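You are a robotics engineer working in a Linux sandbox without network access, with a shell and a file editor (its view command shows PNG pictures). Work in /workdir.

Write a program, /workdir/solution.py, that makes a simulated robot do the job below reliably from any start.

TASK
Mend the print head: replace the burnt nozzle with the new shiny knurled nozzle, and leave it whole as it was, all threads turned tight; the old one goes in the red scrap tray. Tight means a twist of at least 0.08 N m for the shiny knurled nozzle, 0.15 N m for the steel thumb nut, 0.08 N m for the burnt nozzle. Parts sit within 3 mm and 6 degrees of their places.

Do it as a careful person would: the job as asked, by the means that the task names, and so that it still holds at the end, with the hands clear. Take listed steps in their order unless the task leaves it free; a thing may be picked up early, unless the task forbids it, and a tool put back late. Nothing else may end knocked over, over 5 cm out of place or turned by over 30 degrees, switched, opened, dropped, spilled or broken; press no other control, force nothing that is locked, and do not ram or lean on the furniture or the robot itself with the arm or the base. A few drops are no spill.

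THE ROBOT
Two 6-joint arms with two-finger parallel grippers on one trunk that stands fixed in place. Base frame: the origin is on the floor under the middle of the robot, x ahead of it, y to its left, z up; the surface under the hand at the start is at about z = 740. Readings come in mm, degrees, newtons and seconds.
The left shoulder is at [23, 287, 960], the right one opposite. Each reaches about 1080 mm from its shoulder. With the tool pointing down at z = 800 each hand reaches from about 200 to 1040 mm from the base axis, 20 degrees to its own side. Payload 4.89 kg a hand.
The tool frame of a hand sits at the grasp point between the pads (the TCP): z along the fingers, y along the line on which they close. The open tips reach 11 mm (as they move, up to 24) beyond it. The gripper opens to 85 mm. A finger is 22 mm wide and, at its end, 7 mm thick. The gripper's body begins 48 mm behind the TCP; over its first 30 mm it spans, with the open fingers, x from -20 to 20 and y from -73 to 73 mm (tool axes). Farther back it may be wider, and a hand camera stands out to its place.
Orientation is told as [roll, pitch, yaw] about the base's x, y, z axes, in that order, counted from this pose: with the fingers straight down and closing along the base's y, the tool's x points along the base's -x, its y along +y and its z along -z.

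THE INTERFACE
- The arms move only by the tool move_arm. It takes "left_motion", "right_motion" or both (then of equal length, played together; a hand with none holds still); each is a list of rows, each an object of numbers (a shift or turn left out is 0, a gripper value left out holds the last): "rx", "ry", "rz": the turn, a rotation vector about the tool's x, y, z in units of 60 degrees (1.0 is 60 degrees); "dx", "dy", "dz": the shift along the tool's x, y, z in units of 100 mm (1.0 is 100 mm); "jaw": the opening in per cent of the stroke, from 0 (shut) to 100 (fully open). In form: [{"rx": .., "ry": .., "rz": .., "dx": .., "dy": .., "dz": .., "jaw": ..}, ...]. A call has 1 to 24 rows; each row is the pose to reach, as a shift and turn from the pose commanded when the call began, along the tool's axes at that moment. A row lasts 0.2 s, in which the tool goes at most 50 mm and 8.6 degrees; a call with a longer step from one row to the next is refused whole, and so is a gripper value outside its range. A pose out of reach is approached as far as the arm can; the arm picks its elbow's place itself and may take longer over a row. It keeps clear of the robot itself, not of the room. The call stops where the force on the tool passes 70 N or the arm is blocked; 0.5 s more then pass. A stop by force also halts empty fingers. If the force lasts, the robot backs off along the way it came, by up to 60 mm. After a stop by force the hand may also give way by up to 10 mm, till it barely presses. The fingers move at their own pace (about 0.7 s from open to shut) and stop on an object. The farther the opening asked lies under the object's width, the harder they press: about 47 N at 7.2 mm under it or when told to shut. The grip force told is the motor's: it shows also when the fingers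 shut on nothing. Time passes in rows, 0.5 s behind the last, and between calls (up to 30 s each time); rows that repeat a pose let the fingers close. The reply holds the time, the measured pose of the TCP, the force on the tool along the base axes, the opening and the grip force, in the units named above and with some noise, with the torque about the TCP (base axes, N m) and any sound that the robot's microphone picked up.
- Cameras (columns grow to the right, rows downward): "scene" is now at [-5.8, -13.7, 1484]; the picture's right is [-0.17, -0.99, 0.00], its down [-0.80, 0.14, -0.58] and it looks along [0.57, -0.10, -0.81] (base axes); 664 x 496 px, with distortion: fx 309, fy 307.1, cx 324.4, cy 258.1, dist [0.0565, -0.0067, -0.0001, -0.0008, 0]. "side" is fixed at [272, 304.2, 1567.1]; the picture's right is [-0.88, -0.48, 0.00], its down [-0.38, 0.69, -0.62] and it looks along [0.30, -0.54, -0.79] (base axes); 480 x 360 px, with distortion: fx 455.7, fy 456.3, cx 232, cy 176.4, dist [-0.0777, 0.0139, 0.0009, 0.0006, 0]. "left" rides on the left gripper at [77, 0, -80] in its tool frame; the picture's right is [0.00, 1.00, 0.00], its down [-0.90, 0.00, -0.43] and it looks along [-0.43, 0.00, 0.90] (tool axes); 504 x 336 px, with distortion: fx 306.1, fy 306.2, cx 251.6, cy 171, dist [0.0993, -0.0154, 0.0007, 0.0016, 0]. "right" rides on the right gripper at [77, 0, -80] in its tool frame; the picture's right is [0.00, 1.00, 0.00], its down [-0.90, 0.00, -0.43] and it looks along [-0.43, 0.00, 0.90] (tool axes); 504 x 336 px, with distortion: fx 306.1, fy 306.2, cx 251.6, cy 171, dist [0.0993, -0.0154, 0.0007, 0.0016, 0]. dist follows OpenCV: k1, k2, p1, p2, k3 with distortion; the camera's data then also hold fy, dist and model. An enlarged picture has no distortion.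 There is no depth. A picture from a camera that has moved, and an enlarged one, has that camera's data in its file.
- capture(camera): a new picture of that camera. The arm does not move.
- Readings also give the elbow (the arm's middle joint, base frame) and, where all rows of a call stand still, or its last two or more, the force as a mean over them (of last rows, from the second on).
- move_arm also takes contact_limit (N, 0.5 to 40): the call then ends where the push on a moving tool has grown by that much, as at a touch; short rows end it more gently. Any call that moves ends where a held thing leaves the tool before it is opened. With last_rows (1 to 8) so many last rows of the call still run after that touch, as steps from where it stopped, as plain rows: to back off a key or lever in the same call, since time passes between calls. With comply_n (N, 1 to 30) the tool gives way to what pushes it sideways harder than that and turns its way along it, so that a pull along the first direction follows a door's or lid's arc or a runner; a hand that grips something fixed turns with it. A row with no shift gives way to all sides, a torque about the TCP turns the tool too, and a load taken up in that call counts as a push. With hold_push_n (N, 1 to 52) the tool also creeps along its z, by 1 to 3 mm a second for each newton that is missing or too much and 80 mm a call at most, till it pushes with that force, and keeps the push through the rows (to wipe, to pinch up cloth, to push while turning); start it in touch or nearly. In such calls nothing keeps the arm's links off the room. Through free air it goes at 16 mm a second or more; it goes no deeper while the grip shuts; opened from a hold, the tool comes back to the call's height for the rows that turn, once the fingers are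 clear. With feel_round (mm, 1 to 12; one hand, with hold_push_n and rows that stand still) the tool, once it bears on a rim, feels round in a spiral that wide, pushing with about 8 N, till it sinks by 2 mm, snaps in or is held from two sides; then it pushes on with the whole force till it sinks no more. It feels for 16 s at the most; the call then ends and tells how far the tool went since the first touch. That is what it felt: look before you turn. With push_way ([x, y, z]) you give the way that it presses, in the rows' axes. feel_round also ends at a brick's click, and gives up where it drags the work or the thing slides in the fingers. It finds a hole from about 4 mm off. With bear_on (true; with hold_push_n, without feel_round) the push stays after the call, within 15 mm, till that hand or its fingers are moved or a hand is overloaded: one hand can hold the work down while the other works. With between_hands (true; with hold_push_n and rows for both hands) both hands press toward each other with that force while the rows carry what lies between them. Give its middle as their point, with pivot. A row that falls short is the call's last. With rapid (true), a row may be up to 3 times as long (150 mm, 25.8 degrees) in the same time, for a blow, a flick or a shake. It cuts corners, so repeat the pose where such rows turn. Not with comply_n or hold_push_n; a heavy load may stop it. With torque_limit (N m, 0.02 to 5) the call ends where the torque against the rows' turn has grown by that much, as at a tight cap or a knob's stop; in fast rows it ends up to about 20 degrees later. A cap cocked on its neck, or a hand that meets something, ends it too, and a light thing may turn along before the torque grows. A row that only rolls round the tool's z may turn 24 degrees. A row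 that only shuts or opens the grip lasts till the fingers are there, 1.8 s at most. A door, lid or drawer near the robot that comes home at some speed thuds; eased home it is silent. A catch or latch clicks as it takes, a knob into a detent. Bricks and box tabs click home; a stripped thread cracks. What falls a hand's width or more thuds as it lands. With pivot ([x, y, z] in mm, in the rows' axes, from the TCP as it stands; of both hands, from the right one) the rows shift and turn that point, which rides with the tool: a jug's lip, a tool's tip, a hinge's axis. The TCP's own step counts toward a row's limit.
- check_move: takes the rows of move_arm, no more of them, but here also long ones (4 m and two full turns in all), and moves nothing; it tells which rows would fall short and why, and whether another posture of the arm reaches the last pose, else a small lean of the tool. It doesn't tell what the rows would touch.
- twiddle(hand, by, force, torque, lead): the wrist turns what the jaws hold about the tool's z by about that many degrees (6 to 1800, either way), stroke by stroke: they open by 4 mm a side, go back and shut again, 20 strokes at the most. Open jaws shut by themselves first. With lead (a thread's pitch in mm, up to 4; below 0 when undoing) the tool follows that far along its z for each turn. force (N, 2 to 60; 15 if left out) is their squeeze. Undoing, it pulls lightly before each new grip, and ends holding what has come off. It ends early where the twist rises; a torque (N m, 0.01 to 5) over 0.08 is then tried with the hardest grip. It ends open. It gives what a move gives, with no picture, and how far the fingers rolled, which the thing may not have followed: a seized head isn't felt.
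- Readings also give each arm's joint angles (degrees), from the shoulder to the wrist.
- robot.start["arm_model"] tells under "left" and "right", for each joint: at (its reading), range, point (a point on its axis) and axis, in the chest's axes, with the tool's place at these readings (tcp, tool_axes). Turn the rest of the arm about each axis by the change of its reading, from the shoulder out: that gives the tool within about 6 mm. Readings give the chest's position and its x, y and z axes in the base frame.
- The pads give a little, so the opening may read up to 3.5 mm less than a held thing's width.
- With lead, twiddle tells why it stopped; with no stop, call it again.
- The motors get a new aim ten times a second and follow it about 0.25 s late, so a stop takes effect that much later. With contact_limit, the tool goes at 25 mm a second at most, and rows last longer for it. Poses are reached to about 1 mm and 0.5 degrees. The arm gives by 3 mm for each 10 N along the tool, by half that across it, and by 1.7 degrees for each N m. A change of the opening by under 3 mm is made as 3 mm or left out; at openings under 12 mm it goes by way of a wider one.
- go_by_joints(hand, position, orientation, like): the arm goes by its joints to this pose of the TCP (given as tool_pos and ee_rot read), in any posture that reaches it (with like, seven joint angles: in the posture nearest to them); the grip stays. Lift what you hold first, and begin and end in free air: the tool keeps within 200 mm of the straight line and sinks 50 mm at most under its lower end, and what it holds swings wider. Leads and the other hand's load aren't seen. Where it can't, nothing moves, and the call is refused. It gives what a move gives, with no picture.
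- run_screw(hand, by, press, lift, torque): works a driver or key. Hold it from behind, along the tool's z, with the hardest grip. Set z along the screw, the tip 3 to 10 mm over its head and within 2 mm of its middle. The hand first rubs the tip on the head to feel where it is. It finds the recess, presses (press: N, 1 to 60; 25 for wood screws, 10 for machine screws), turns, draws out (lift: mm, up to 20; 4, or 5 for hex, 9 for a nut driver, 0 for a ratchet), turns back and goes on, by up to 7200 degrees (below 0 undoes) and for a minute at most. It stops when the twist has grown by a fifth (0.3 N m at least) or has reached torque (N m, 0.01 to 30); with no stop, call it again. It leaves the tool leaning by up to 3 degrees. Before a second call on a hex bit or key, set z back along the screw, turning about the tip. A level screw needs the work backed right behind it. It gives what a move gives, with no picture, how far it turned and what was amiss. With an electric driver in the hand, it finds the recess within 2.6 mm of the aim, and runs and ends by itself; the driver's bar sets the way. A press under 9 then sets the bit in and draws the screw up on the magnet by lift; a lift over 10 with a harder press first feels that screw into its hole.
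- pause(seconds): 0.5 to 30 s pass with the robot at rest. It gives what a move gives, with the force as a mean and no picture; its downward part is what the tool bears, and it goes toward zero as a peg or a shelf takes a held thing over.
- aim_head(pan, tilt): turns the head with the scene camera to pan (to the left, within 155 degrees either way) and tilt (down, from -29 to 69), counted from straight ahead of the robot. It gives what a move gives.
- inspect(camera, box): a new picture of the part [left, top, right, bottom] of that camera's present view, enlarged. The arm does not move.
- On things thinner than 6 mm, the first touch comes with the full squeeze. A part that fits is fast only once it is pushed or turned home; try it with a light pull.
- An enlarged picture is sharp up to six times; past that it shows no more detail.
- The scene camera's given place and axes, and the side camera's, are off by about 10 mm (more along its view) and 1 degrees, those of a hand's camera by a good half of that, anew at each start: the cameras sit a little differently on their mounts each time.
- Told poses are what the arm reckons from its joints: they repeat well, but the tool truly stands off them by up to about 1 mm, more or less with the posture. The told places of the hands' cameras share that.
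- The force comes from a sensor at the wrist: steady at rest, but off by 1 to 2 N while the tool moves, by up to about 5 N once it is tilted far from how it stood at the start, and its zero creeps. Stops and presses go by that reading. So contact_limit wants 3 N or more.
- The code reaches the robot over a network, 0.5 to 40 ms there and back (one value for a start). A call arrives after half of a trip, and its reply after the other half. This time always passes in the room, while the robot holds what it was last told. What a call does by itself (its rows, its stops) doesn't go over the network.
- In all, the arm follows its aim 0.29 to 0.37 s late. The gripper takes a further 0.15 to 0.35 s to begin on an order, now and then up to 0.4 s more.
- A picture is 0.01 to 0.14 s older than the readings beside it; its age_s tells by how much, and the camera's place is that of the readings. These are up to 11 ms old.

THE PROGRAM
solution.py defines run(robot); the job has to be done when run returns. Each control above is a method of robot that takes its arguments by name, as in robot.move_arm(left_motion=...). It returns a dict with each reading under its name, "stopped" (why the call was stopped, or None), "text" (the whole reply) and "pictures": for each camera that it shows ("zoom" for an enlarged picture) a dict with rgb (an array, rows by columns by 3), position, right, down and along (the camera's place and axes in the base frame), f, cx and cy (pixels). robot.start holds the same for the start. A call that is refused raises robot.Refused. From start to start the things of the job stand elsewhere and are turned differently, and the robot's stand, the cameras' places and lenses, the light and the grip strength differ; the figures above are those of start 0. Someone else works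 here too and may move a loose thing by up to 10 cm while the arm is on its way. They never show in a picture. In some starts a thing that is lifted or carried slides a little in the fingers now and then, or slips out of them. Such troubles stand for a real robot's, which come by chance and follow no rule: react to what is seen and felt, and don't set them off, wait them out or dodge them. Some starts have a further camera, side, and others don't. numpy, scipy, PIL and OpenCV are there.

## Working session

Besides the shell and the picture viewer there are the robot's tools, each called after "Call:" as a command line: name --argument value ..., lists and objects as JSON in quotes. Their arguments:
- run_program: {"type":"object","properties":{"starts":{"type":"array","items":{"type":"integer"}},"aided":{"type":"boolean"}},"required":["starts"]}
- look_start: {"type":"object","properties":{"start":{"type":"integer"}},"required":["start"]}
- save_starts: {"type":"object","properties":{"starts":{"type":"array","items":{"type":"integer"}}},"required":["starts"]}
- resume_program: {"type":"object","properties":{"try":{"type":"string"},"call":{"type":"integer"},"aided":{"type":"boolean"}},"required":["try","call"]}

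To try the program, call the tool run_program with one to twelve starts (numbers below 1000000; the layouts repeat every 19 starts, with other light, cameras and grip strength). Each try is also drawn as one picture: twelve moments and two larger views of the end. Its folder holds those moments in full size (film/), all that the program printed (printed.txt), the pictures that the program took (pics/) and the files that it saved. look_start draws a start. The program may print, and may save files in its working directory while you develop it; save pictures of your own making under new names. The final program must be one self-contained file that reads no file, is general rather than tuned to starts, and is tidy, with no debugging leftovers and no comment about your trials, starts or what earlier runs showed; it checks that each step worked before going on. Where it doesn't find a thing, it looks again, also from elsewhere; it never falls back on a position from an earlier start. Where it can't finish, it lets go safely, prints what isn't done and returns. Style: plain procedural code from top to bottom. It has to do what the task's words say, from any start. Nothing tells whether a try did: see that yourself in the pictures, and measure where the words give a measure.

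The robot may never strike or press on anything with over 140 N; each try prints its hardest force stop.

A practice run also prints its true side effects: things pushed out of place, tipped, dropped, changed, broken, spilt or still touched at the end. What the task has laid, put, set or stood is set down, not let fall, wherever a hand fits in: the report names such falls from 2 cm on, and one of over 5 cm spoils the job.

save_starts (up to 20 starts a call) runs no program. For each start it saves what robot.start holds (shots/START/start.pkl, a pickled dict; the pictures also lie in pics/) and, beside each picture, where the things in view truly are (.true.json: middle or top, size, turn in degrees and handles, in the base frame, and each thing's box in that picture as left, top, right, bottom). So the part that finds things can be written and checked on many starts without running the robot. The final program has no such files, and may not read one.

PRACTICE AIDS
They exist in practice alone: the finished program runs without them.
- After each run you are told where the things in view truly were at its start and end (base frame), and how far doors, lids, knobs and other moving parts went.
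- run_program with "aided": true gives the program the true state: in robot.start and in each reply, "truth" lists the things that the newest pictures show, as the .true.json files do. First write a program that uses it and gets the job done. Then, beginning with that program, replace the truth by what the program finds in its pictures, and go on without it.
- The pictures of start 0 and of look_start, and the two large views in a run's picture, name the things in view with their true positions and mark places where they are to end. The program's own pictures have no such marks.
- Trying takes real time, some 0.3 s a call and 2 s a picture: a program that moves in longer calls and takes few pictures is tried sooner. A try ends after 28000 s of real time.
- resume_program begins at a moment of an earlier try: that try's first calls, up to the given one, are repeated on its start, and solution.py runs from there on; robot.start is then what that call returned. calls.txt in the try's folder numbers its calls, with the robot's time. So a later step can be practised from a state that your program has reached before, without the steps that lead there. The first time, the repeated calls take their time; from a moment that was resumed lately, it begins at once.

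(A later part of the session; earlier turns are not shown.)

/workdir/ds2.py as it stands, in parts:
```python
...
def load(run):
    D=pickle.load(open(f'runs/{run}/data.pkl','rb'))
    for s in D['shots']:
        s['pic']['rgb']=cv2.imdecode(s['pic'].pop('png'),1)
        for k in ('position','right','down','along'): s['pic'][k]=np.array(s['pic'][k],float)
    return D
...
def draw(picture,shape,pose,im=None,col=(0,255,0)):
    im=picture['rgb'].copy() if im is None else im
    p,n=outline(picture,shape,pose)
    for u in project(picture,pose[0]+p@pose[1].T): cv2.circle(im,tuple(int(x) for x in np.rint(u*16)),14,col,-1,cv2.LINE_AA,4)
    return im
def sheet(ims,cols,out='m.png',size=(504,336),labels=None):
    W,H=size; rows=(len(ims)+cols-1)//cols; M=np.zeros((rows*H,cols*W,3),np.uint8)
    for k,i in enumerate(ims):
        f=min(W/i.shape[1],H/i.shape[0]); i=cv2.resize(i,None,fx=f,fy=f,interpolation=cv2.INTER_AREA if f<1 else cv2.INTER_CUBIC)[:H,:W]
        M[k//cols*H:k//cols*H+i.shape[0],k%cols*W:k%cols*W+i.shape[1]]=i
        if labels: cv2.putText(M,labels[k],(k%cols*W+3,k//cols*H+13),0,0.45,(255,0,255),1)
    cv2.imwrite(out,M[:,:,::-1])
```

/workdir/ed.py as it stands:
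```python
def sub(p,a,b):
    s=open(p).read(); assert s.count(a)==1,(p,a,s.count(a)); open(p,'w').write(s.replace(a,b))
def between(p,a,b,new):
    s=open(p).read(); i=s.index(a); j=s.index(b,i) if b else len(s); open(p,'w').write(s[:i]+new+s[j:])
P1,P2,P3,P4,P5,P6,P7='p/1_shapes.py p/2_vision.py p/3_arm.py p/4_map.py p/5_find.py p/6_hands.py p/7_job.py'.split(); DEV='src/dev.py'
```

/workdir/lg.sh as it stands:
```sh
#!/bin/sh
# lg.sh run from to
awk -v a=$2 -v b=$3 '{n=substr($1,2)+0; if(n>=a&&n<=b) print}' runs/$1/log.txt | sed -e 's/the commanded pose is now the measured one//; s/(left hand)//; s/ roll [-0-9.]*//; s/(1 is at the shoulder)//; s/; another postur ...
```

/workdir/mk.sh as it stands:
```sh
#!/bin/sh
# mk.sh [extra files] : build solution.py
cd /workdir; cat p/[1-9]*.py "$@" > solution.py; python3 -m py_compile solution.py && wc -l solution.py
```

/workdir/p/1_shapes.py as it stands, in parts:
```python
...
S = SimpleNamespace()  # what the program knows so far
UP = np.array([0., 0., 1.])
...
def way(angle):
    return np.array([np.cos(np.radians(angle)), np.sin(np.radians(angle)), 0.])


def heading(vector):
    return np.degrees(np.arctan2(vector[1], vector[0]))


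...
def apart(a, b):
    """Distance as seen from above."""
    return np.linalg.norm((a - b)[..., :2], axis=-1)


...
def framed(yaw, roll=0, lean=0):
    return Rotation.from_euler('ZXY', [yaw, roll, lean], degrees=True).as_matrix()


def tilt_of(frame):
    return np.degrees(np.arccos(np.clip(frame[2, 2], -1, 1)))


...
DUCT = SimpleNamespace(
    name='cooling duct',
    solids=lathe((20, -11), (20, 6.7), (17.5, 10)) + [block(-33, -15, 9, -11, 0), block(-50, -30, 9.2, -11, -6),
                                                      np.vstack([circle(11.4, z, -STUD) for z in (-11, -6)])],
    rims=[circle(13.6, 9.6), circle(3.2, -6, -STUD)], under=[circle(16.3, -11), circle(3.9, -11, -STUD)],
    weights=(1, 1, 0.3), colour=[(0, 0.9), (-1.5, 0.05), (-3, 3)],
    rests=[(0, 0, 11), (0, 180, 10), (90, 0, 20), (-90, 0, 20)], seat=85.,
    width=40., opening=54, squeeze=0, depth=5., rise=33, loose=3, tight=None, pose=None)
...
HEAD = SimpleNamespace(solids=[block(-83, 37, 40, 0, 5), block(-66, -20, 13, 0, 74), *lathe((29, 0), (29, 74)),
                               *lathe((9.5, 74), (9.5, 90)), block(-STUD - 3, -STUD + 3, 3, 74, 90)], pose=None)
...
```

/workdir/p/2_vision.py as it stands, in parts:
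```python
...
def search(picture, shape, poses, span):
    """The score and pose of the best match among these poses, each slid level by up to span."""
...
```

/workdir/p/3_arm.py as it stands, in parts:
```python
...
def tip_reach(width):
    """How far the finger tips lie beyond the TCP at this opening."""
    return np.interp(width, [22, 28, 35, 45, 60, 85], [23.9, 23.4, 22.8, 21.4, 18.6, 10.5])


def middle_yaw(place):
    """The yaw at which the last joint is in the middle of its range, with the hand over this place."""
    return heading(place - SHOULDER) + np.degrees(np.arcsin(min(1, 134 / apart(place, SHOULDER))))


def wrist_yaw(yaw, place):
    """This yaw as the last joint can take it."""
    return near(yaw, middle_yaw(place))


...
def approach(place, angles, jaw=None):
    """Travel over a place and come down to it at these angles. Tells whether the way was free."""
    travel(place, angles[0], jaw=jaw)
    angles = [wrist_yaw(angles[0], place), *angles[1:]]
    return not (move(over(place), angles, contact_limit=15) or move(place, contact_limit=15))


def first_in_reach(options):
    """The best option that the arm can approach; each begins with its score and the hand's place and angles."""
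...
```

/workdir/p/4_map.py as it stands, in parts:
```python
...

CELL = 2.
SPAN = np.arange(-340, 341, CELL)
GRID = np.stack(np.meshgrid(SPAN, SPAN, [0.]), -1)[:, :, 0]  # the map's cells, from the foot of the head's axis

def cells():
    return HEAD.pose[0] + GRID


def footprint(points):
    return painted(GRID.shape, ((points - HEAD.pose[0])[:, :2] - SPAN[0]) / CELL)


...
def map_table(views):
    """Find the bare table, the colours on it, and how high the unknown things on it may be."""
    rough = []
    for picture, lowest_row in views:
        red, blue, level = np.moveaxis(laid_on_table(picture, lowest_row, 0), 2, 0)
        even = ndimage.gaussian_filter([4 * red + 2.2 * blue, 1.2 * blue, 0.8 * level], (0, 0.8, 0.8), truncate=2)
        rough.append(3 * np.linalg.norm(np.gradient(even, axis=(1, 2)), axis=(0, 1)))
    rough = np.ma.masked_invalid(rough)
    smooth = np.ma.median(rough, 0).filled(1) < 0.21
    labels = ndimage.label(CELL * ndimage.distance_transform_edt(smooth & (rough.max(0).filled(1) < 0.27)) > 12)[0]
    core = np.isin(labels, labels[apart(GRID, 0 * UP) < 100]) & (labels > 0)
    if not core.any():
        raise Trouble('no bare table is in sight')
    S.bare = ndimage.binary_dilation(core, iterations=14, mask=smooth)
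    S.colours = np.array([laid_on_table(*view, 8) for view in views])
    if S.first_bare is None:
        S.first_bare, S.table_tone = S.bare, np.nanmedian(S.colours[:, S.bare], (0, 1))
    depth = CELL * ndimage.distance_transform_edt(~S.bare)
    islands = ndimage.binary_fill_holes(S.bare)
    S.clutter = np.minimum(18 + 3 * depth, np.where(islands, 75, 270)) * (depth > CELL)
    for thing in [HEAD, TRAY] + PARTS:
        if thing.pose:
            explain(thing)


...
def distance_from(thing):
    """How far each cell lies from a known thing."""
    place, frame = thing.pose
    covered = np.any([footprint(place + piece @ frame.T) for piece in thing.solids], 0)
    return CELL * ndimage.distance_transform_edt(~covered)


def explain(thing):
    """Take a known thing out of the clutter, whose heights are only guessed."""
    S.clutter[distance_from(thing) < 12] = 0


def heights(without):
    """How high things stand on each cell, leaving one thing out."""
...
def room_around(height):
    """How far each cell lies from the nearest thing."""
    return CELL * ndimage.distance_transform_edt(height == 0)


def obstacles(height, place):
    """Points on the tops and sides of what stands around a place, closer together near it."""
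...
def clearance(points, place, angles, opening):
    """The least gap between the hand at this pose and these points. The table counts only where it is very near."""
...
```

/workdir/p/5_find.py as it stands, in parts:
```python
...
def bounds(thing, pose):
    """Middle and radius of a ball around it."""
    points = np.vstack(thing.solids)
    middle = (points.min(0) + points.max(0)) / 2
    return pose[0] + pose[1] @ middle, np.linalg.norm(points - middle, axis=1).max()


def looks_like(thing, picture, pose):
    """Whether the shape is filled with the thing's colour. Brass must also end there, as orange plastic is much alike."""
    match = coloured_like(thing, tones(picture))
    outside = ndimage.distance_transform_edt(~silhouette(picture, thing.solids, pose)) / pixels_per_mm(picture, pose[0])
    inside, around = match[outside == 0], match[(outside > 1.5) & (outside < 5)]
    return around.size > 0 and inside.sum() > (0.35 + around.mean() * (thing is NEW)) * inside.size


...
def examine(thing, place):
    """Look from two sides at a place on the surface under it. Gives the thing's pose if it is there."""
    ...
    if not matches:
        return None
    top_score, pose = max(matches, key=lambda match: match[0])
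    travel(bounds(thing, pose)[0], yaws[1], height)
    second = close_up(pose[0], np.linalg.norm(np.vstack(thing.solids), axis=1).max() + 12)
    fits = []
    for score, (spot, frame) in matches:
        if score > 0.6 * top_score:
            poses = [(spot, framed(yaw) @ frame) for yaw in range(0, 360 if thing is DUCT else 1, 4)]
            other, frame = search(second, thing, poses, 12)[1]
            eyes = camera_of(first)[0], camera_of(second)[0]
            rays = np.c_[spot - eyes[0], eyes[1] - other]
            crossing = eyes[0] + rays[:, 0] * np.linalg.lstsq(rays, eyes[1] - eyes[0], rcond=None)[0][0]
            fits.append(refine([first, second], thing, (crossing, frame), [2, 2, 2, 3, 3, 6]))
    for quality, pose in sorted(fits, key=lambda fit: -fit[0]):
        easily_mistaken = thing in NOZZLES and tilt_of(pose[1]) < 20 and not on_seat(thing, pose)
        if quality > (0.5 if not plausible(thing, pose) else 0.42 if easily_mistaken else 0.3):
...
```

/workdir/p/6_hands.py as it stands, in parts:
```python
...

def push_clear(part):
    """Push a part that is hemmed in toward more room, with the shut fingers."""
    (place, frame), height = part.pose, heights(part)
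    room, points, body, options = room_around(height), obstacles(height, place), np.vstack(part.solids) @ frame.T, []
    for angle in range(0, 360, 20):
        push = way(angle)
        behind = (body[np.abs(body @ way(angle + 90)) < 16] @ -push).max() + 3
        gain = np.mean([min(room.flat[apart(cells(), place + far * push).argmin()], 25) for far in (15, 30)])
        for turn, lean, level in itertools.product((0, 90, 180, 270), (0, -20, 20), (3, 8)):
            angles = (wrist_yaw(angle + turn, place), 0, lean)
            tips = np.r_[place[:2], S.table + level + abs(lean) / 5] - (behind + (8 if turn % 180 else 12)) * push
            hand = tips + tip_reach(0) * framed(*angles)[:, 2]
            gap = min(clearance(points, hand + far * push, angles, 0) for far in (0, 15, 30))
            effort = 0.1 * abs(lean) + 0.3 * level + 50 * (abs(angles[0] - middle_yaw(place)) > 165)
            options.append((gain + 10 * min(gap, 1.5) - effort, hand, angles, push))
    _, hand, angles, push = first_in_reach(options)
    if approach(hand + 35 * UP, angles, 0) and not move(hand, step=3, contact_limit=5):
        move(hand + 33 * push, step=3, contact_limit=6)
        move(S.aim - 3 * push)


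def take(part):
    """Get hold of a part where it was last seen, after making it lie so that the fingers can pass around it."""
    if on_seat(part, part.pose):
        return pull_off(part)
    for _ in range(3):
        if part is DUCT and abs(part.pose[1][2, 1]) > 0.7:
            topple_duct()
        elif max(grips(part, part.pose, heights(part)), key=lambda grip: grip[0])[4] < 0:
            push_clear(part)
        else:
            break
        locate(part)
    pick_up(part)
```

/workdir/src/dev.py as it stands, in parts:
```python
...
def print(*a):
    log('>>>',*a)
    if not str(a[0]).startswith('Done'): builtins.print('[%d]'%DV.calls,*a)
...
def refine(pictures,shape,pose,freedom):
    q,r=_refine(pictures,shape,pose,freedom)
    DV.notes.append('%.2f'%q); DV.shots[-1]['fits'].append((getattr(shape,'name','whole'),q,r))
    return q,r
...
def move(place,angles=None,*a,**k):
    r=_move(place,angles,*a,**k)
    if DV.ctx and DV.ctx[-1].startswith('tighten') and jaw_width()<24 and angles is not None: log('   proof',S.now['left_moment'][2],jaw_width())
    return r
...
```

Call:
resume_program --try "025_start32" --call 108 --aided true

```text
start 32: the program ran to its end; ended at 1170 s after 309 calls; force stops 0; side effects: ph duct on the floor; picture: runs/032_start32/film.png
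truly, at the start (base frame, mm): cooling duct middle [515.0, 140.0, 824.0], turned -90.0 degrees; shiny knurled nozzle middle [570.0, 14.0, 747.0], turned 111.0 degrees; silicone sock middle [515.0, 163.0, 831.0], turned -90.0 degrees; steel thumb nut middle [515.0, 109.0, 826.0], turned -90.0 degrees; burnt nozzle middle [515.0, 163.0, 831.0], turned -90.0 degrees; red scrap tray top [417.0, 147.0, 744.0], turned -152.0 degrees; ring gear middle [560.0, -90.0, 746.0], turned -90.0 degrees; sun gear middle [442.0, -80.0, 776.0], turned -90.0 degrees; print head leaflet middle [760.0, 83.0, 873.0], turned -91.0 degrees; hand crank middle [440.0, -177.0, 757.0], turned -94.0 degrees; planet gear middle [373.0, -45.0, 751.0], turned -90.0 degrees; planet gear middle [373.0, -120.0, 751.0], turned -79.0 degrees; nozzle stand middle [400.0, 55.0, 752.0], turned -90.0 degrees; gearbox base middle [555.0, -276.0, 769.0], turned -90.0 degrees; planet gear middle [373.0, -195.0, 751.0], turned -68.0 degrees; scrap tray middle [417.0, 147.0, 752.0], turned -152.0 degrees
truly, at the end (base frame, mm): cooling duct middle [-26.0, 483.0, 10.0], turned -52.0 degrees; shiny knurled nozzle middle [570.0, 14.0, 747.0], turned 111.0 degrees; silicone sock middle [515.0, 163.0, 831.0], turned -90.0 degrees; steel thumb nut middle [575.0, 64.0, 747.0], turned -12.0 degrees; burnt nozzle middle [515.0, 163.0, 831.0], turned -90.0 degrees; red scrap tray top [417.0, 147.0, 744.0], turned -152.0 degrees; scrap tray middle [417.0, 147.0, 752.0], turned -152.0 degrees; nozzle stand middle [400.0, 55.0, 752.0], turned -90.0 degrees; sun gear middle [442.0, -80.0, 776.0], turned -90.0 degrees; planet gear middle [373.0, -45.0, 751.0], turned -90.0 degrees; ring gear middle [560.0, -90.0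, 746.0], turned -90.0 degrees; planet gear middle [373.0, -120.0, 751.0], turned -79.0 degrees; print head leaflet middle [760.0, 83.0, 873.0], turned -91.0 degrees; brass thumb nut middle [445.0, -475.0, 748.0], turned 90.0 degrees; hand crank middle [440.0, -177.0, 757.0], turned -94.0 degrees; skate bearing middle [370.0, -433.0, 755.0], turned -90.0 degrees
[216] get DUCT the cooling duct is not in sight
[307] get DUCT the cooling duct is not in sight
```

```bash
cd /workdir && ./lg.sh 032_start32 0 135 210
```

```text
[10 393] survey [0.09 -0.17 5.34]
[14 405] examine:duct [119. 10. 0.] -> [105.7 27.83 11.45] tilt 177.5 az 158 yaw 126.0 q[0.19 0.45] err [-0.27 -1.54 1.1 ] tt 180
[15 405] first_in_reach score -3.4 hand [102.53 32.19 26.11] angles [126.02 0. 35. ] [4. 0. -15.1] pitch 142.9 yaw -0.1 gap 0.6
[19 417] still_there:duct True q[0.53] err [-0.42 -1.2 1.1 ] tt 180
[24 425] pick_up:duct [3.04 0. -15.02] pitch 142.9 yaw -0.1 w 39.9 q[] err [-0.74 0.92 0.22] tt 180
[28 429] check_hold True [3.04 0.1 -16.32] pitch 142.9 yaw -0.8 w 39.9 gf 50 q[0.54 0.54] err [-0.82 1.36 -0.66] tt 145
[29 429] first_in_reach score 82.0 hand [92.1 -54.58 25.1 ] angles [90. 0. 37.08] 
[34 445] move_arm stopped in row 5 : touch F [1.4, 0.1, 0.0] M -0.13 w 39.9 z 765.9
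[34 445] release duct low 0.9 at [91.85 -61.75 -73.94]
[42 460] examine:duct [92. -84. 1.] -> [91.47 -61.22 11.45] tilt 176.5 az 152 yaw 89.5 q[0.21 0.42] err [-1.02 -0.93 1.31] tt 180
[43 460] first_in_reach score 41.5 hand [91.46 -63.31 25.96] angles [89.58 0. -20. ] [-3. 0. -14.35] pitch -161.6 yaw -0.1 gap 7.1
[48 475] still_there:duct True q[0.27] err [-1.12 -1.04 1.31] tt 180
[53 483] pick_up:duct [-2.81 0. -14.03] pitch -161.6 yaw -0.1 w 39.9 q[] err [-0.46 0.85 1.06] tt 180
[57 487] check_hold True [-2.82 -0.23 -16.69] pitch -159.6 yaw -1.3 w 39.9 gf 49 q[0.43 0.42] err [-0.18 0.58 -1.07] tt 160
[58 487] first_in_reach score -175.7 hand [78.71 -77.94 27.84] angles [210. 0. 56.57] 
[63 504] move_arm stopped in row 3 : touch F [1.8, 1.8, 2.7] M -0.07 w 39.9 z 806.5
[64 504] first_in_reach score -197.7 hand [-4.23 107.48 27.84] angles [90. 0. 56.57] 
[72 526] move_arm stopped in row 5 : touch F [1.6, 1.1, 0.8] M -0.18 w 39.9 z 766.6
[72 526] release duct low -1.2 at [-4.05 91.82 -65.24]
[78 536] examine:duct [-5. 87. -1.] -> None q[] 
[86 553] survey [0.09 -0.17 5.34]
[86 553] likely_places:duct ([[-84.0, 122.0], [54.0, -150.0], [-58.0, 8.0], [-144.0, -212.0], [-120.0, -66.0]], 'true', array([-92., 111., 16.]))
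[90 566] examine:duct [-84. 122. 0.] -> [-70.2 105.34 19.08] tilt 91.5 az -103 yaw -13.1 q[0.40 0.24] err [-0.19 -0.09 -0.74] tt 90
[95 578] topple_duct 
[101 589] examine:duct [-92. 111. -1.] -> [-65.77 119.27 12.29] tilt 2.9 az -143 yaw -19.5 q[0.50 0.27] err [-0.46 -1.16 1.15] tt 0
[102 589] first_in_reach score 19.7 hand [-47.19 93.02 34.46] angles [-130. 0. 20.] [-0.77 0.64 0. ]
[109 615] push_clear:duct F [-0.2, 0.6, 0.0]
[116 632] examine:duct [-87. 127. -1.] -> [-89.23 141.91 12.39] tilt 2.0 az -154 yaw -14.2 q[0.48 0.29] err [-0.53 -0.52 1.28] tt 0
[117 632] first_in_reach score -6.9 hand [-70.62 115.62 34.46] angles [50. 0. -20.] [-0.77 0.64 0. ]
[122 658] move_arm heard: thud, thud F [0.5, 0.0, 0.5] M 0.06 w 0.0 z 774.2
[123 660] push_clear:duct F [-0.1, -0.2, 0.8]
[127 664] examine:duct [-111. 147. -0.] -> None q[] 
[135 679] survey [0.09 -0.17 5.34]
[135 679] likely_places:duct ([[-58.0, 10.0], [54.0, -150.0], [-144.0, -212.0], [-120.0, -66.0], [-146.0, -2.0]], 'true', array([-541., 321., -730.]))
```

```bash
cd /workdir && cat > t34.py <<'E'
from ds2 import *
ims=[];lab=[]
for run in ['024_start%d'%s for s in (20,23,24,25,27,28,29)]+['025_start%d'%s for s in (30,31,32,34,35,37)]+['023_start17','023_start2']:
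    D=pickle.load(open(f'runs/{run}/data.pkl','rb')); m=D['maps'][0]
    bare=np.unpackbits(m['bare'])[:341*341].reshape(341,341)>0
    HEAD.pose=m['head']
    hull=footprint(cells()[bare])
    with warnings.catch_warnings():
        warnings.simplefilter('ignore'); c=np.nanmedian(m['colours'].astype(float),0)
    g=np.exp(c[...,2])-12; im=np.nan_to_num(np.dstack([np.exp(c[...,0]+c[...,2])-12,g,np.exp(c[...,1]+c[...,2])-12])).clip(0,255).astype(np.uint8)
    ends=~hull&(GRID@HEAD.pose[1][:,1]>-120)
    im[ends]=im[ends]//2+np.array([0,0,120],np.uint8)
    im[bare^ndimage.binary_erosion(bare)]=(0,255,0)
    ims.append(np.ascontiguousarray(im.transpose(1,0,2)[::-1,::-1])); lab.append(run+' %.0f'%heading(HEAD.pose[1][:,0]))
sheet(ims,5,size=(341,341),labels=lab)
E
timeout 200 python3 t34.py
```

```text
(no output)
```

View /workdir/m.png

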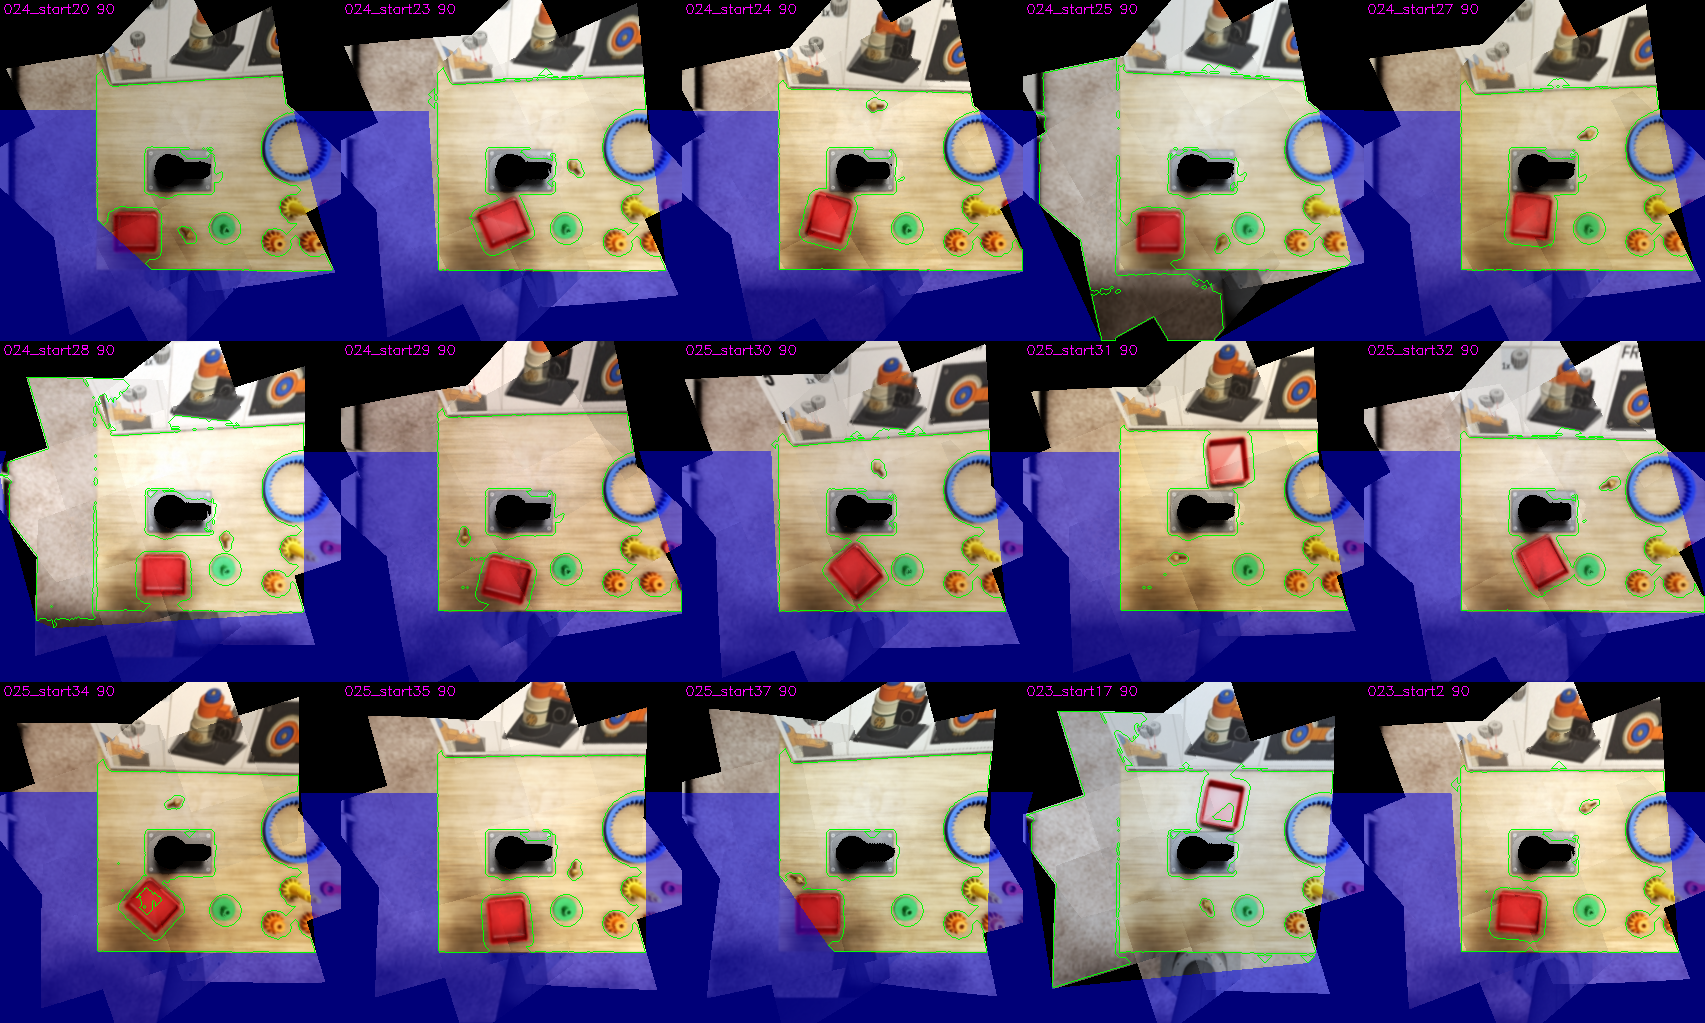

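```bash
cd /workdir && python3 - <<'E'
from ed import *
sub(P4,'''    islands = ndimage.binary_fill_holes(S.bare)
    S.clutter = np.minimum(18 + 3 * depth, np.where(islands, 75, 270)) * (depth > CELL)
''','''    behind = (GRID @ HEAD.pose[1][:, 1] < -120) & ~ndimage.binary_fill_holes(S.bare)  # where the leaflet stands
    tallest = np.select([behind, footprint(cells()[S.bare])], [270, 75], BRINK)
    S.clutter = np.minimum(18 + 3 * depth, tallest) * (depth > CELL)
''')
sub(P4,'''CELL = 2.
''','''CELL = 2.
BRINK = 1  # the height given to what lies beyond the table's edge: no place for a part, but not in the hand's way
''')
sub(P4,"S.clutter[distance_from(thing) < 12] = 0","S.clutter[(distance_from(thing) < 12) & (S.clutter > BRINK)] = 0")
between(P6,'def push_clear','def take(','''def push_clear(part):
    """Push a part that is hemmed in toward more room, with the shut fingers, but not out toward the table's edge."""
    (place, frame), height = part.pose, heights(part)
    room, points, body, options = room_around(height), obstacles(height, place), np.vstack(part.solids) @ frame.T, []
    for angle in range(0, 360, 20):
        push = way(angle)
        if apart(place + 30 * push, HEAD.pose[0]) > max(apart(place, HEAD.pose[0]) + 5, 125):
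            continue
        behind = (body[np.abs(body @ way(angle + 90)) < 16] @ -push).max() + 3
        gain = np.mean([min(room.flat[apart(cells(), place + far * push).argmin()], 25) for far in (15, 30)])
        for turn, lean, level in itertools.product((0, 90, 180, 270), (0, -20, 20), (3, 8)):
            angles = (wrist_yaw(angle + turn, place), 0, lean)
            tips = np.r_[place[:2], S.table + level + abs(lean) / 5] - (behind + (8 if turn % 180 else 12)) * push
            hand = tips + tip_reach(0) * framed(*angles)[:, 2]
            gap = min(clearance(points, hand + far * push, angles, 0) for far in (0, 15, 30))
            effort = 0.1 * abs(lean) + 0.3 * level + 50 * (abs(angles[0] - middle_yaw(place)) > 165)
            options.append((gain + 10 * min(gap, 1.5) - effort, hand, angles, push))
    _, hand, angles, push = first_in_reach(options)
    if approach(hand + 35 * UP, angles, 0) and not move(hand, step=3, contact_limit=5):
        move(hand + 33 * push, step=3, contact_limit=6)
        move(S.aim - 3 * push)


''')
E
python3 mkres.py 025_start32 108 get:DUCT
```

```text
1386 solution.py ['thumb nut', 'cooling duct']
```

Call:
resume_program --try "025_start32" --call 108 --aided true

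```text
start 32: the program ran to its end; ended at 1207 s after 314 calls; force stops 0; side effects: none; picture: runs/033_start32/film.png
truly, at the start (base frame, mm): cooling duct middle [515.0, 140.0, 824.0], turned -90.0 degrees; shiny knurled nozzle middle [570.0, 14.0, 747.0], turned 111.0 degrees; silicone sock middle [515.0, 163.0, 831.0], turned -90.0 degrees; steel thumb nut middle [515.0, 109.0, 826.0], turned -90.0 degrees; burnt nozzle middle [515.0, 163.0, 831.0], turned -90.0 degrees; red scrap tray top [417.0, 147.0, 744.0], turned -152.0 degrees; ring gear middle [560.0, -90.0, 746.0], turned -90.0 degrees; sun gear middle [442.0, -80.0, 776.0], turned -90.0 degrees; print head leaflet middle [760.0, 83.0, 873.0], turned -91.0 degrees; hand crank middle [440.0, -177.0, 757.0], turned -94.0 degrees; planet gear middle [373.0, -45.0, 751.0], turned -90.0 degrees; planet gear middle [373.0, -120.0, 751.0], turned -79.0 degrees; nozzle stand middle [400.0, 55.0, 752.0], turned -90.0 degrees; gearbox base middle [555.0, -276.0, 769.0], turned -90.0 degrees; planet gear middle [373.0, -195.0, 751.0], turned -68.0 degrees; scrap tray middle [417.0, 147.0, 752.0], turned -152.0 degrees
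truly, at the end (base frame, mm): cooling duct middle [612.0, 91.0, 781.0], turned -40.0 degrees; shiny knurled nozzle middle [570.0, 14.0, 747.0], turned 111.0 degrees; silicone sock middle [515.0, 163.0, 831.0], turned -90.0 degrees; steel thumb nut middle [575.0, 64.0, 747.0], turned -12.0 degrees; burnt nozzle middle [515.0, 163.0, 831.0], turned -90.0 degrees; red scrap tray top [417.0, 147.0, 744.0], turned -152.0 degrees; scrap tray middle [417.0, 147.0, 752.0], turned -152.0 degrees; nozzle stand middle [400.0, 55.0, 752.0], turned -90.0 degrees; sun gear middle [442.0, -80.0, 776.0], turned -90.0 degrees; planet gear middle [373.0, -45.0, 751.0], turned -90.0 degrees; ring gear middle [560.0, -90.0, 746.0], turned -90.0 degrees; planet gear middle [373.0, -120.0, 751.0], turned -79.0 degrees; print head leaflet middle [760.0, 83.0, 873.0], turned -91.0 degrees; brass thumb nut middle [445.0, -475.0, 748.0], turned 90.0 degrees; hand crank middle [440.0, -177.0, 757.0], turned -94.0 degrees; skate bearing middle [370.0, -433.0, 755.0], turned -90.0 degrees
[205] get DUCT the cooling duct is not in sight
[312] get DUCT the cooling duct is not in sight
```

```bash
cd /workdir && ./lg.sh 033_start32 0 175 190 | grep -v still_there
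```

```text
[10 393] survey [0.09 -0.17 5.34]
[14 406] examine:duct [119. 10. 0.] -> [105.82 27.83 11.51] tilt 177.6 az 161 yaw 125.9 q[0.24 0.45] err [-0.18 -1.57 1.24] tt 180
[15 406] first_in_reach score -3.3 hand [102.7 32.14 26.52] angles [125.9 0. 35. ] [4.25 0. -15.35] pitch 143.1 yaw -0.1 gap 0.6
[24 426] pick_up:duct [4.45 -0. -15.43] pitch 143.1 yaw -0.1 w 39.9 q[] err [-0.3 1.05 0.76] tt 180
[28 430] check_hold True [4.45 -0.03 -17.19] pitch 143.0 yaw 0.1 w 39.9 gf 50 q[0.55 0.55] err [-0.39 1.11 -0.68] tt 145
[29 430] first_in_reach score 57.2 hand [90.03 -60.8 26.5 ] angles [270. 0. 37.01] 
[35 451] move_arm stopped in row 5 : touch F [-1.5, -0.3, 1.9] M -0.06 w 39.9 z 767.0
[35 451] release duct low 0.5 at [89.38 -53.9 -74.41]
[44 473] examine:duct [89. -31. 0.] -> [89.5 -54.28 10.89] tilt 179.5 az -44 yaw -89.6 q[0.31 0.47] err [-0.96 -0.58 1.23] tt 180
[45 473] first_in_reach score 8.0 hand [89.51 -55.69 26.44] angles [-89.62 0. 20. ] [4. 0. -15.1] pitch 159.6 yaw -0.0 gap 10.5
[55 496] pick_up:duct [3.97 0. -15.39] pitch 159.6 yaw -0.0 w 39.9 q[] err [0.88 -0.36 -0.12] tt 180
[59 500] check_hold True [3.97 0. -15.39] pitch 158.4 yaw -0.4 w 39.9 gf 49 q[0.49 0.49] err [1.47 -0.85 -0.58] tt 160
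[60 500] first_in_reach score 142.3 hand [90. -61.98 25.97] angles [270. 0. 21.61] 
[65 515] move_arm stopped in row 5 : touch F [-0.1, -0.3, 0.9] M 0.02 w 39.9 z 766.2
[65 515] release duct low 0.2 at [89.36 -59.79 -74.56]
[74 536] examine:duct [89. -37. 0.] -> [89.34 -59.8 10.58] tilt 179.2 az -61 yaw -90.4 q[0.27 0.48] err [-0.8 -1.1 0.81] tt 180
[75 536] first_in_reach score 38.4 hand [89.36 -57.69 25.88] angles [-90.43 0. -20. ] [-3.25 0. -15.1 ] pitch -160.7 yaw -0.0 gap 2.2
[85 561] pick_up:duct [-2.49 0. -14.76] pitch -160.7 yaw -0.0 w 39.9 q[] err [0.36 -0.78 0.95] tt 180
[89 564] check_hold True [-2.49 0. -14.76] pitch -159.9 yaw -0.1 w 39.9 gf 49 q[0.48 0.47] err [0.76 -0.96 0.86] tt 160
[90 564] check_move left hand would fall short: row 6, 7 (row 6: the arm would meet the robot's body; short by 20.0 mm and 45.0 degrees) F [0.6, -0.3, -0.9] M -0.01 w 39.9 z 899.3
[91 564] first_in_reach score -63.9 hand [83.14 -71.89 26.97] angles [240. 0. 56.89] 
[96 580] move_arm stopped in row 5 : touch F [-1.4, 1.2, 2.7] M -0.07 w 39.9 z 767.8
[96 580] release duct low 0.8 at [90.63 -60.4 -63.22]
[105 602] examine:duct [93. -56. 1.] -> None q[0.14 0.29 0.29] 
[113 618] survey [0.09 -0.17 5.34]
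[113 618] likely_places:duct ([[96.0, -78.0], [-58.0, 10.0], [-144.0, -212.0], [-120.0, -66.0], [-146.0, -4.0]], 'true', array([97., -71., 41.]))
[117 628] examine:duct [96. -78. 0.] -> None q[0.26 0.20] 
[119 633] examine:duct [-58. 10. 0.] -> None q[] 
[121 641] examine:duct [-144. -212. 0.] -> None q[] 
[125 655] examine:duct [-120. -66. 0.] -> None q[0.17 0.17 0.17] 
[130 674] examine:duct [0. 0. 80.] -> None q[0.12] 
[132 677] examine:duct [-0. -30. 80.] -> None q[] 
[134 682] examine:duct [-0. -54. 80.] -> None q[] 
[136 688] examine:duct [35. -60. 5.] -> None q[] 
[140 701] examine:duct [-35. -60. 5.] -> None q[0.05 0.16] 
[142 708] examine:duct [35. 10. 5.] -> None q[] 
[146 725] examine:duct [-35. 10. 5.] -> None q[0.15] 
[154 740] survey [0.09 -0.17 5.34]
[154 740] likely_places:duct ([[8.0, 70.0], [98.0, -66.0], [-58.0, 12.0], [-144.0, 10.0], [-120.0, -66.0]], 'true', array([97., -71., 41.]))
[156 742] examine:duct [8. 70. 0.] -> None q[] 
[160 758] examine:duct [98. -66. 0.] -> None q[0.25 0.18] 
[162 763] examine:duct [-58. 12. 0.] -> None q[] 
[167 782] examine:duct [-144. 10. 0.] -> None q[0.11 0.09] 
[175 796] survey [0.09 -0.17 5.34]
[175 796] likely_places:duct ([[96.0, -74.0], [-112.0, 16.0], [-142.0, -212.0], [-112.0, -68.0], [60.0, -154.0]], 'true', array([97., -71., 41.]))
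```

```bash
cd /workdir && cat > t35.py <<'E'
from ds2 import *
D=load('033_start32'); D0=load('025_start32'); s0=D0['shots'][0]
S.mount={k:s0['pic'][k]@s0['R'] for k in('right','down','along')}; S.mount['position']=(s0['pic']['position']-s0['tcp'])@s0['R']
def pic(s):
    p={**s['pic'],**{k:s['R']@v for k,v in S.mount.items()}}; p['position']=p['position']+s['tcp']; return p
sh=[s for s in D['shots'] if 100<s['call']<=105 or 114<s['call']<=117]
S.mount_error=sh[0]['err']; HEAD.pose=sh[0]['head']; S.table=HEAD.pose[0][2]; S.table_tone=D['maps'][0]['tone']
ims=[]
for s in sh:
    p=pic(s); place=HEAD.pose[0]+[95,-66,0]
    frames=[framed(y,0,90) for y in range(0,360,8)]
    poses=[(np.r_[(place-bounds(DUCT,(0,f))[0])[:2],place[2]+20],f) for f in frames]
    sc,pose=search(p,DUCT,poses,24); q,pose=refine([p],DUCT,pose,[2,2,2,3,3,6]); print(s['call'],sc,q,looks_like(DUCT,p,pose),s['truth']['cooling duct'])
    ims.append(draw(p,DUCT,pose))
sheet(ims,2,size=(600,400))
E
timeout 200 python3 t35.py
```

```text
102 0.4091407 0.3368208236735348 True {'name': 'cooling duct', 'centre': [612.0, 91.0, 781.0], 'size': [85.0, 40.0, 21.0], 'yaw': -40.0, 'tilt': 90, 'foot_top_z': [735.0, 827.0]}
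105 0.4472717 0.3644837324348221 True {'name': 'cooling duct', 'centre': [612.0, 91.0, 781.0], 'size': [85.0, 40.0, 21.0], 'yaw': -40.0, 'tilt': 90, 'foot_top_z': [735.0, 827.0]}
115 0.41919315 0.32947698804177394 True {'name': 'cooling duct', 'centre': [612.0, 91.0, 781.0], 'size': [85.0, 40.0, 21.0], 'yaw': -40.0, 'tilt': 90, 'foot_top_z': [735.0, 827.0]}
117 0.44905615 0.3478126417503672 True {'name': 'cooling duct', 'centre': [612.0, 91.0, 781.0], 'size': [85.0, 40.0, 21.0], 'yaw': -40.0, 'tilt': 90, 'foot_top_z': [735.0, 827.0]}
```

View /workdir/m.png

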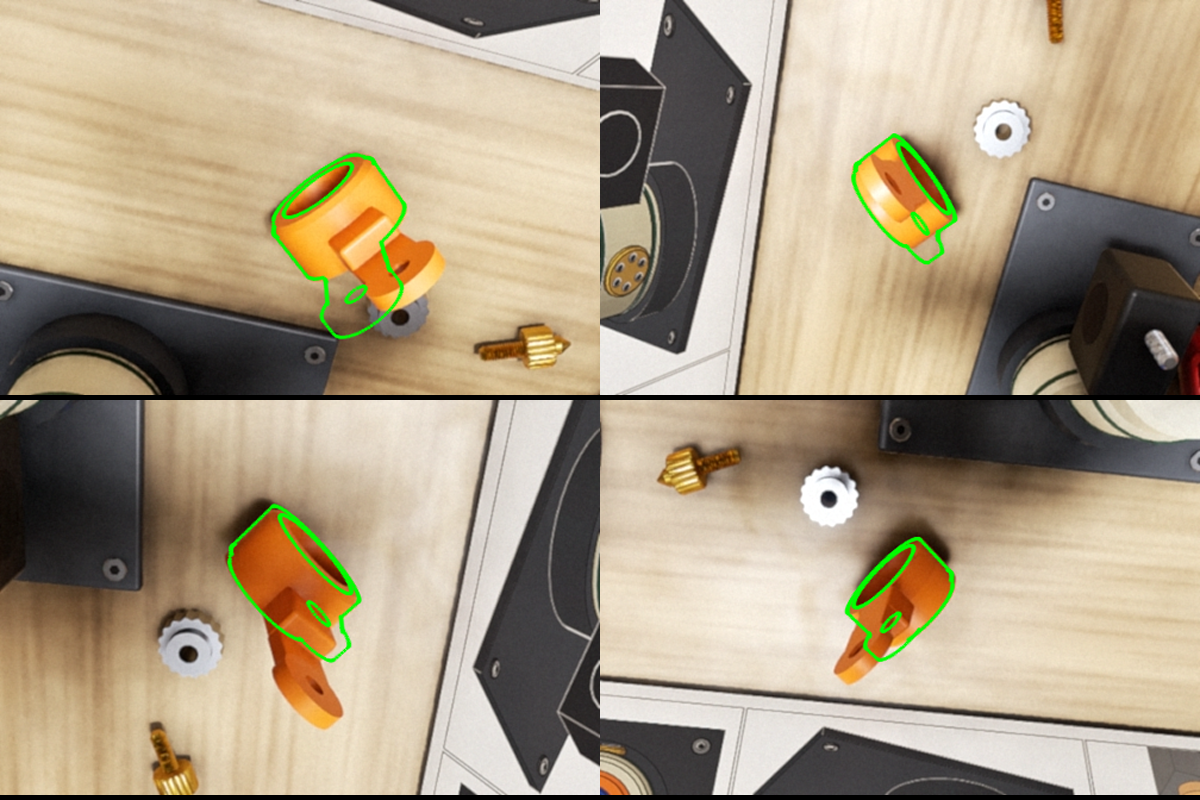

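```bash
cd /workdir && python3 - <<'E'
from ed import *
sub(P5,"poses = [(spot, framed(yaw) @ frame) for yaw in range(0, 360 if thing is DUCT else 1, 4)]","poses = [(spot, frame @ framed(yaw)) for yaw in range(0, 360 if thing is DUCT else 1, 4)]")
sub(P1,"(90, 0, 20), (-90, 0, 20)], seat","(90, 0, 20), (-90, 0, 20), (0, 90, 20)], seat")
sub(P6,"if part is DUCT and abs(part.pose[1][2, 1]) > 0.7:","if part is DUCT and 50 < tilt_of(part.pose[1]) < 130:")
E
cat > t35.py <<'E'
from ds2 import *
D=load('033_start32'); D0=load('025_start32'); s0=D0['shots'][0]
S.mount={k:s0['pic'][k]@s0['R'] for k in('right','down','along')}; S.mount['position']=(s0['pic']['position']-s0['tcp'])@s0['R']
def pic(s):
    p={**s['pic'],**{k:s['R']@v for k,v in S.mount.items()}}; p['position']=p['position']+s['tcp']; return p
sh={s['call']:s for s in D['shots']}
S.mount_error=sh[102]['err']; HEAD.pose=sh[102]['head']; S.table=HEAD.pose[0][2]; S.table_tone=D['maps'][0]['tone']; S.angles=np.zeros(3); S.held=None
ims=[]
travel=lambda *a,**k:None
_r=refine
def refine(*a):
    r=_r(*a); print('  q %.2f'%r[0],r[1][0]-HEAD.pose[0],r[1][1][:,2],r[1][1][:,0]); return r
for a,b,pl in ((102,105,[93,-56,1]),(115,117,[96,-78,0]),(158,160,[98,-66,0])):
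    a=max(c for c in sh if c<=a)
    it=iter([pic(sh[a]),pic(sh[b])]); close_up=lambda *a:next(it)
    pose=examine(DUCT,HEAD.pose[0]+pl); print(pose is not None)
    if pose: ims+=[draw(pic(sh[c]),DUCT,pose) for c in (a,b)]
sheet(ims,2,size=(450,300))
E
timeout 300 python3 t35.py
```

```text
Traceback (most recent call last):
  File "/workdir/t35.py", line 16, in <module>
    pose=examine(DUCT,HEAD.pose[0]+pl); print(pose is not None)
  File "<string>", line 735, in examine
  File "<string>", line 394, in travel
AttributeError: 'types.SimpleNamespace' object has no attribute 'aim'
```

View /workdir/m.png

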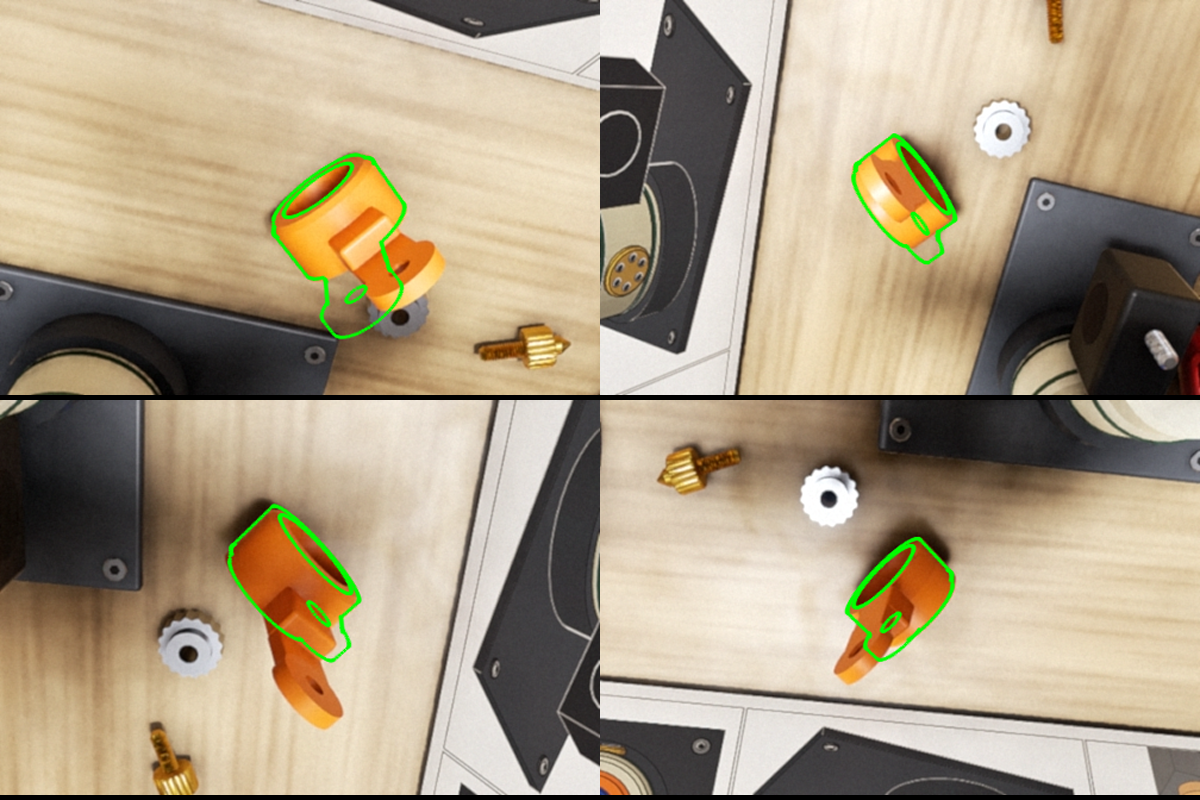

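```bash
cd /workdir && sed -i 's/^from ds2 import \*/exec(open("ds2.py").read())/' t35.py && timeout 300 python3 t35.py
```

```text
  q 0.28 [ 91.73 -68.38  16.52] [-0.63 -0.77  0.03] [0.01 0.03 1.  ]
  q 0.39 [ 93.08 -67.45  18.76] [ 0.65  0.76 -0.  ] [-0.19  0.16 -0.97]
  q 0.40 [ 93.06 -67.46  18.66] [ 0.65  0.76 -0.  ] [-0.2   0.17 -0.97]
True
  q 0.36 [ 93.25 -68.    18.81] [ 0.65  0.76 -0.01] [-0.18  0.15 -0.97]
  q 0.24 [ 92.48 -69.72  18.36] [-0.65 -0.76  0.  ] [-0.22  0.19  0.96]
  q 0.24 [ 91.67 -69.22  18.34] [-0.65 -0.76  0.02] [ 0.07 -0.04  1.  ]
True
  q 0.33 [ 93.28 -67.82  18.07] [ 0.64  0.77 -0.01] [-0.15  0.12 -0.98]
  q 0.36 [ 93.34 -67.85  18.  ] [ 0.64  0.77 -0.01] [-0.2   0.16 -0.97]
  q 0.24 [ 92.14 -68.7   17.72] [-0.6  -0.8   0.01] [-0.14  0.12  0.98]
True
```

```bash
cd /workdir && python3 mkres.py 025_start34 87 get:DUCT
```

```text
1386 solution.py ['thumb nut', 'cooling duct']
```

Call:
resume_program --try "025_start34" --call 87 --aided true

```text
start 34: the program ran to its end; ended at 819 s after 199 calls; force stops 0; side effects: none; picture: runs/034_start34/film.png
truly, at the start (base frame, mm): cooling duct middle [565.0, -9.0, 824.0], turned -90.0 degrees; shiny knurled nozzle middle [664.0, 5.0, 747.0], turned 112.0 degrees; silicone sock middle [565.0, 13.0, 831.0], turned -90.0 degrees; steel thumb nut middle [565.0, -41.0, 826.0], turned -90.0 degrees; burnt nozzle middle [565.0, 13.0, 831.0], turned -90.0 degrees; red scrap tray top [462.0, 48.0, 744.0], turned -132.0 degrees; ring gear middle [610.0, -240.0, 746.0], turned -90.0 degrees; gearbox base middle [605.0, -426.0, 769.0], turned -90.0 degrees; gearbox leaflet middle [829.0, -515.0, 873.0], turned -90.0 degrees; sun gear middle [492.0, -230.0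, 776.0], turned -90.0 degrees; hand crank middle [491.0, -327.0, 757.0], turned -94.0 degrees; print head leaflet middle [825.0, -77.0, 873.0], turned -91.0 degrees; planet gear middle [423.0, -345.0, 751.0], turned -68.0 degrees; shaft cap middle [490.0, -500.0, 747.0], turned 90.0 degrees; planet gear middle [423.0, -270.0, 751.0], turned -79.0 degrees; planet gear middle [423.0, -195.0, 751.0], turned -90.0 degrees
truly, at the end (base frame, mm): cooling duct middle [625.0, 89.0, 750.0], turned -61.0 degrees; shiny knurled nozzle middle [664.0, 5.0, 747.0], turned 112.0 degrees; silicone sock middle [565.0, 13.0, 831.0], turned -90.0 degrees; steel thumb nut middle [655.0, -58.0, 747.0], turned 65.0 degrees; burnt nozzle middle [565.0, 13.0, 831.0], turned -90.0 degrees; red scrap tray top [462.0, 48.0, 744.0], turned -132.0 degrees; scrap tray middle [462.0, 48.0, 752.0], turned -132.0 degrees; nozzle stand middle [450.0, -95.0, 752.0], turned -90.0 degrees; print head leaflet middle [825.0, -77.0, 873.0], turned -91.0 degrees; skate bearing middle [420.0, -583.0, 755.0], turned -90.0 degrees; skate bearing middle [420.0, -529.0, 755.0], turned -90.0 degrees; ring gear middle [610.0, -240.0, 746.0], turned -90.0 degrees; bearing stand middle [420.0, -610.0, 748.0], turned -90.0 degrees; brass thumb nut middle [495.0, -565.0, 748.0], turned 90.0 degrees; sun gear middle [492.0, -230.0, 776.0], turned -90.0 degrees; planet gear middle [423.0, -195.0, 751.0], turned -90.0 degrees
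[126] get DUCT the fingers did not pass around the cooling duct
```

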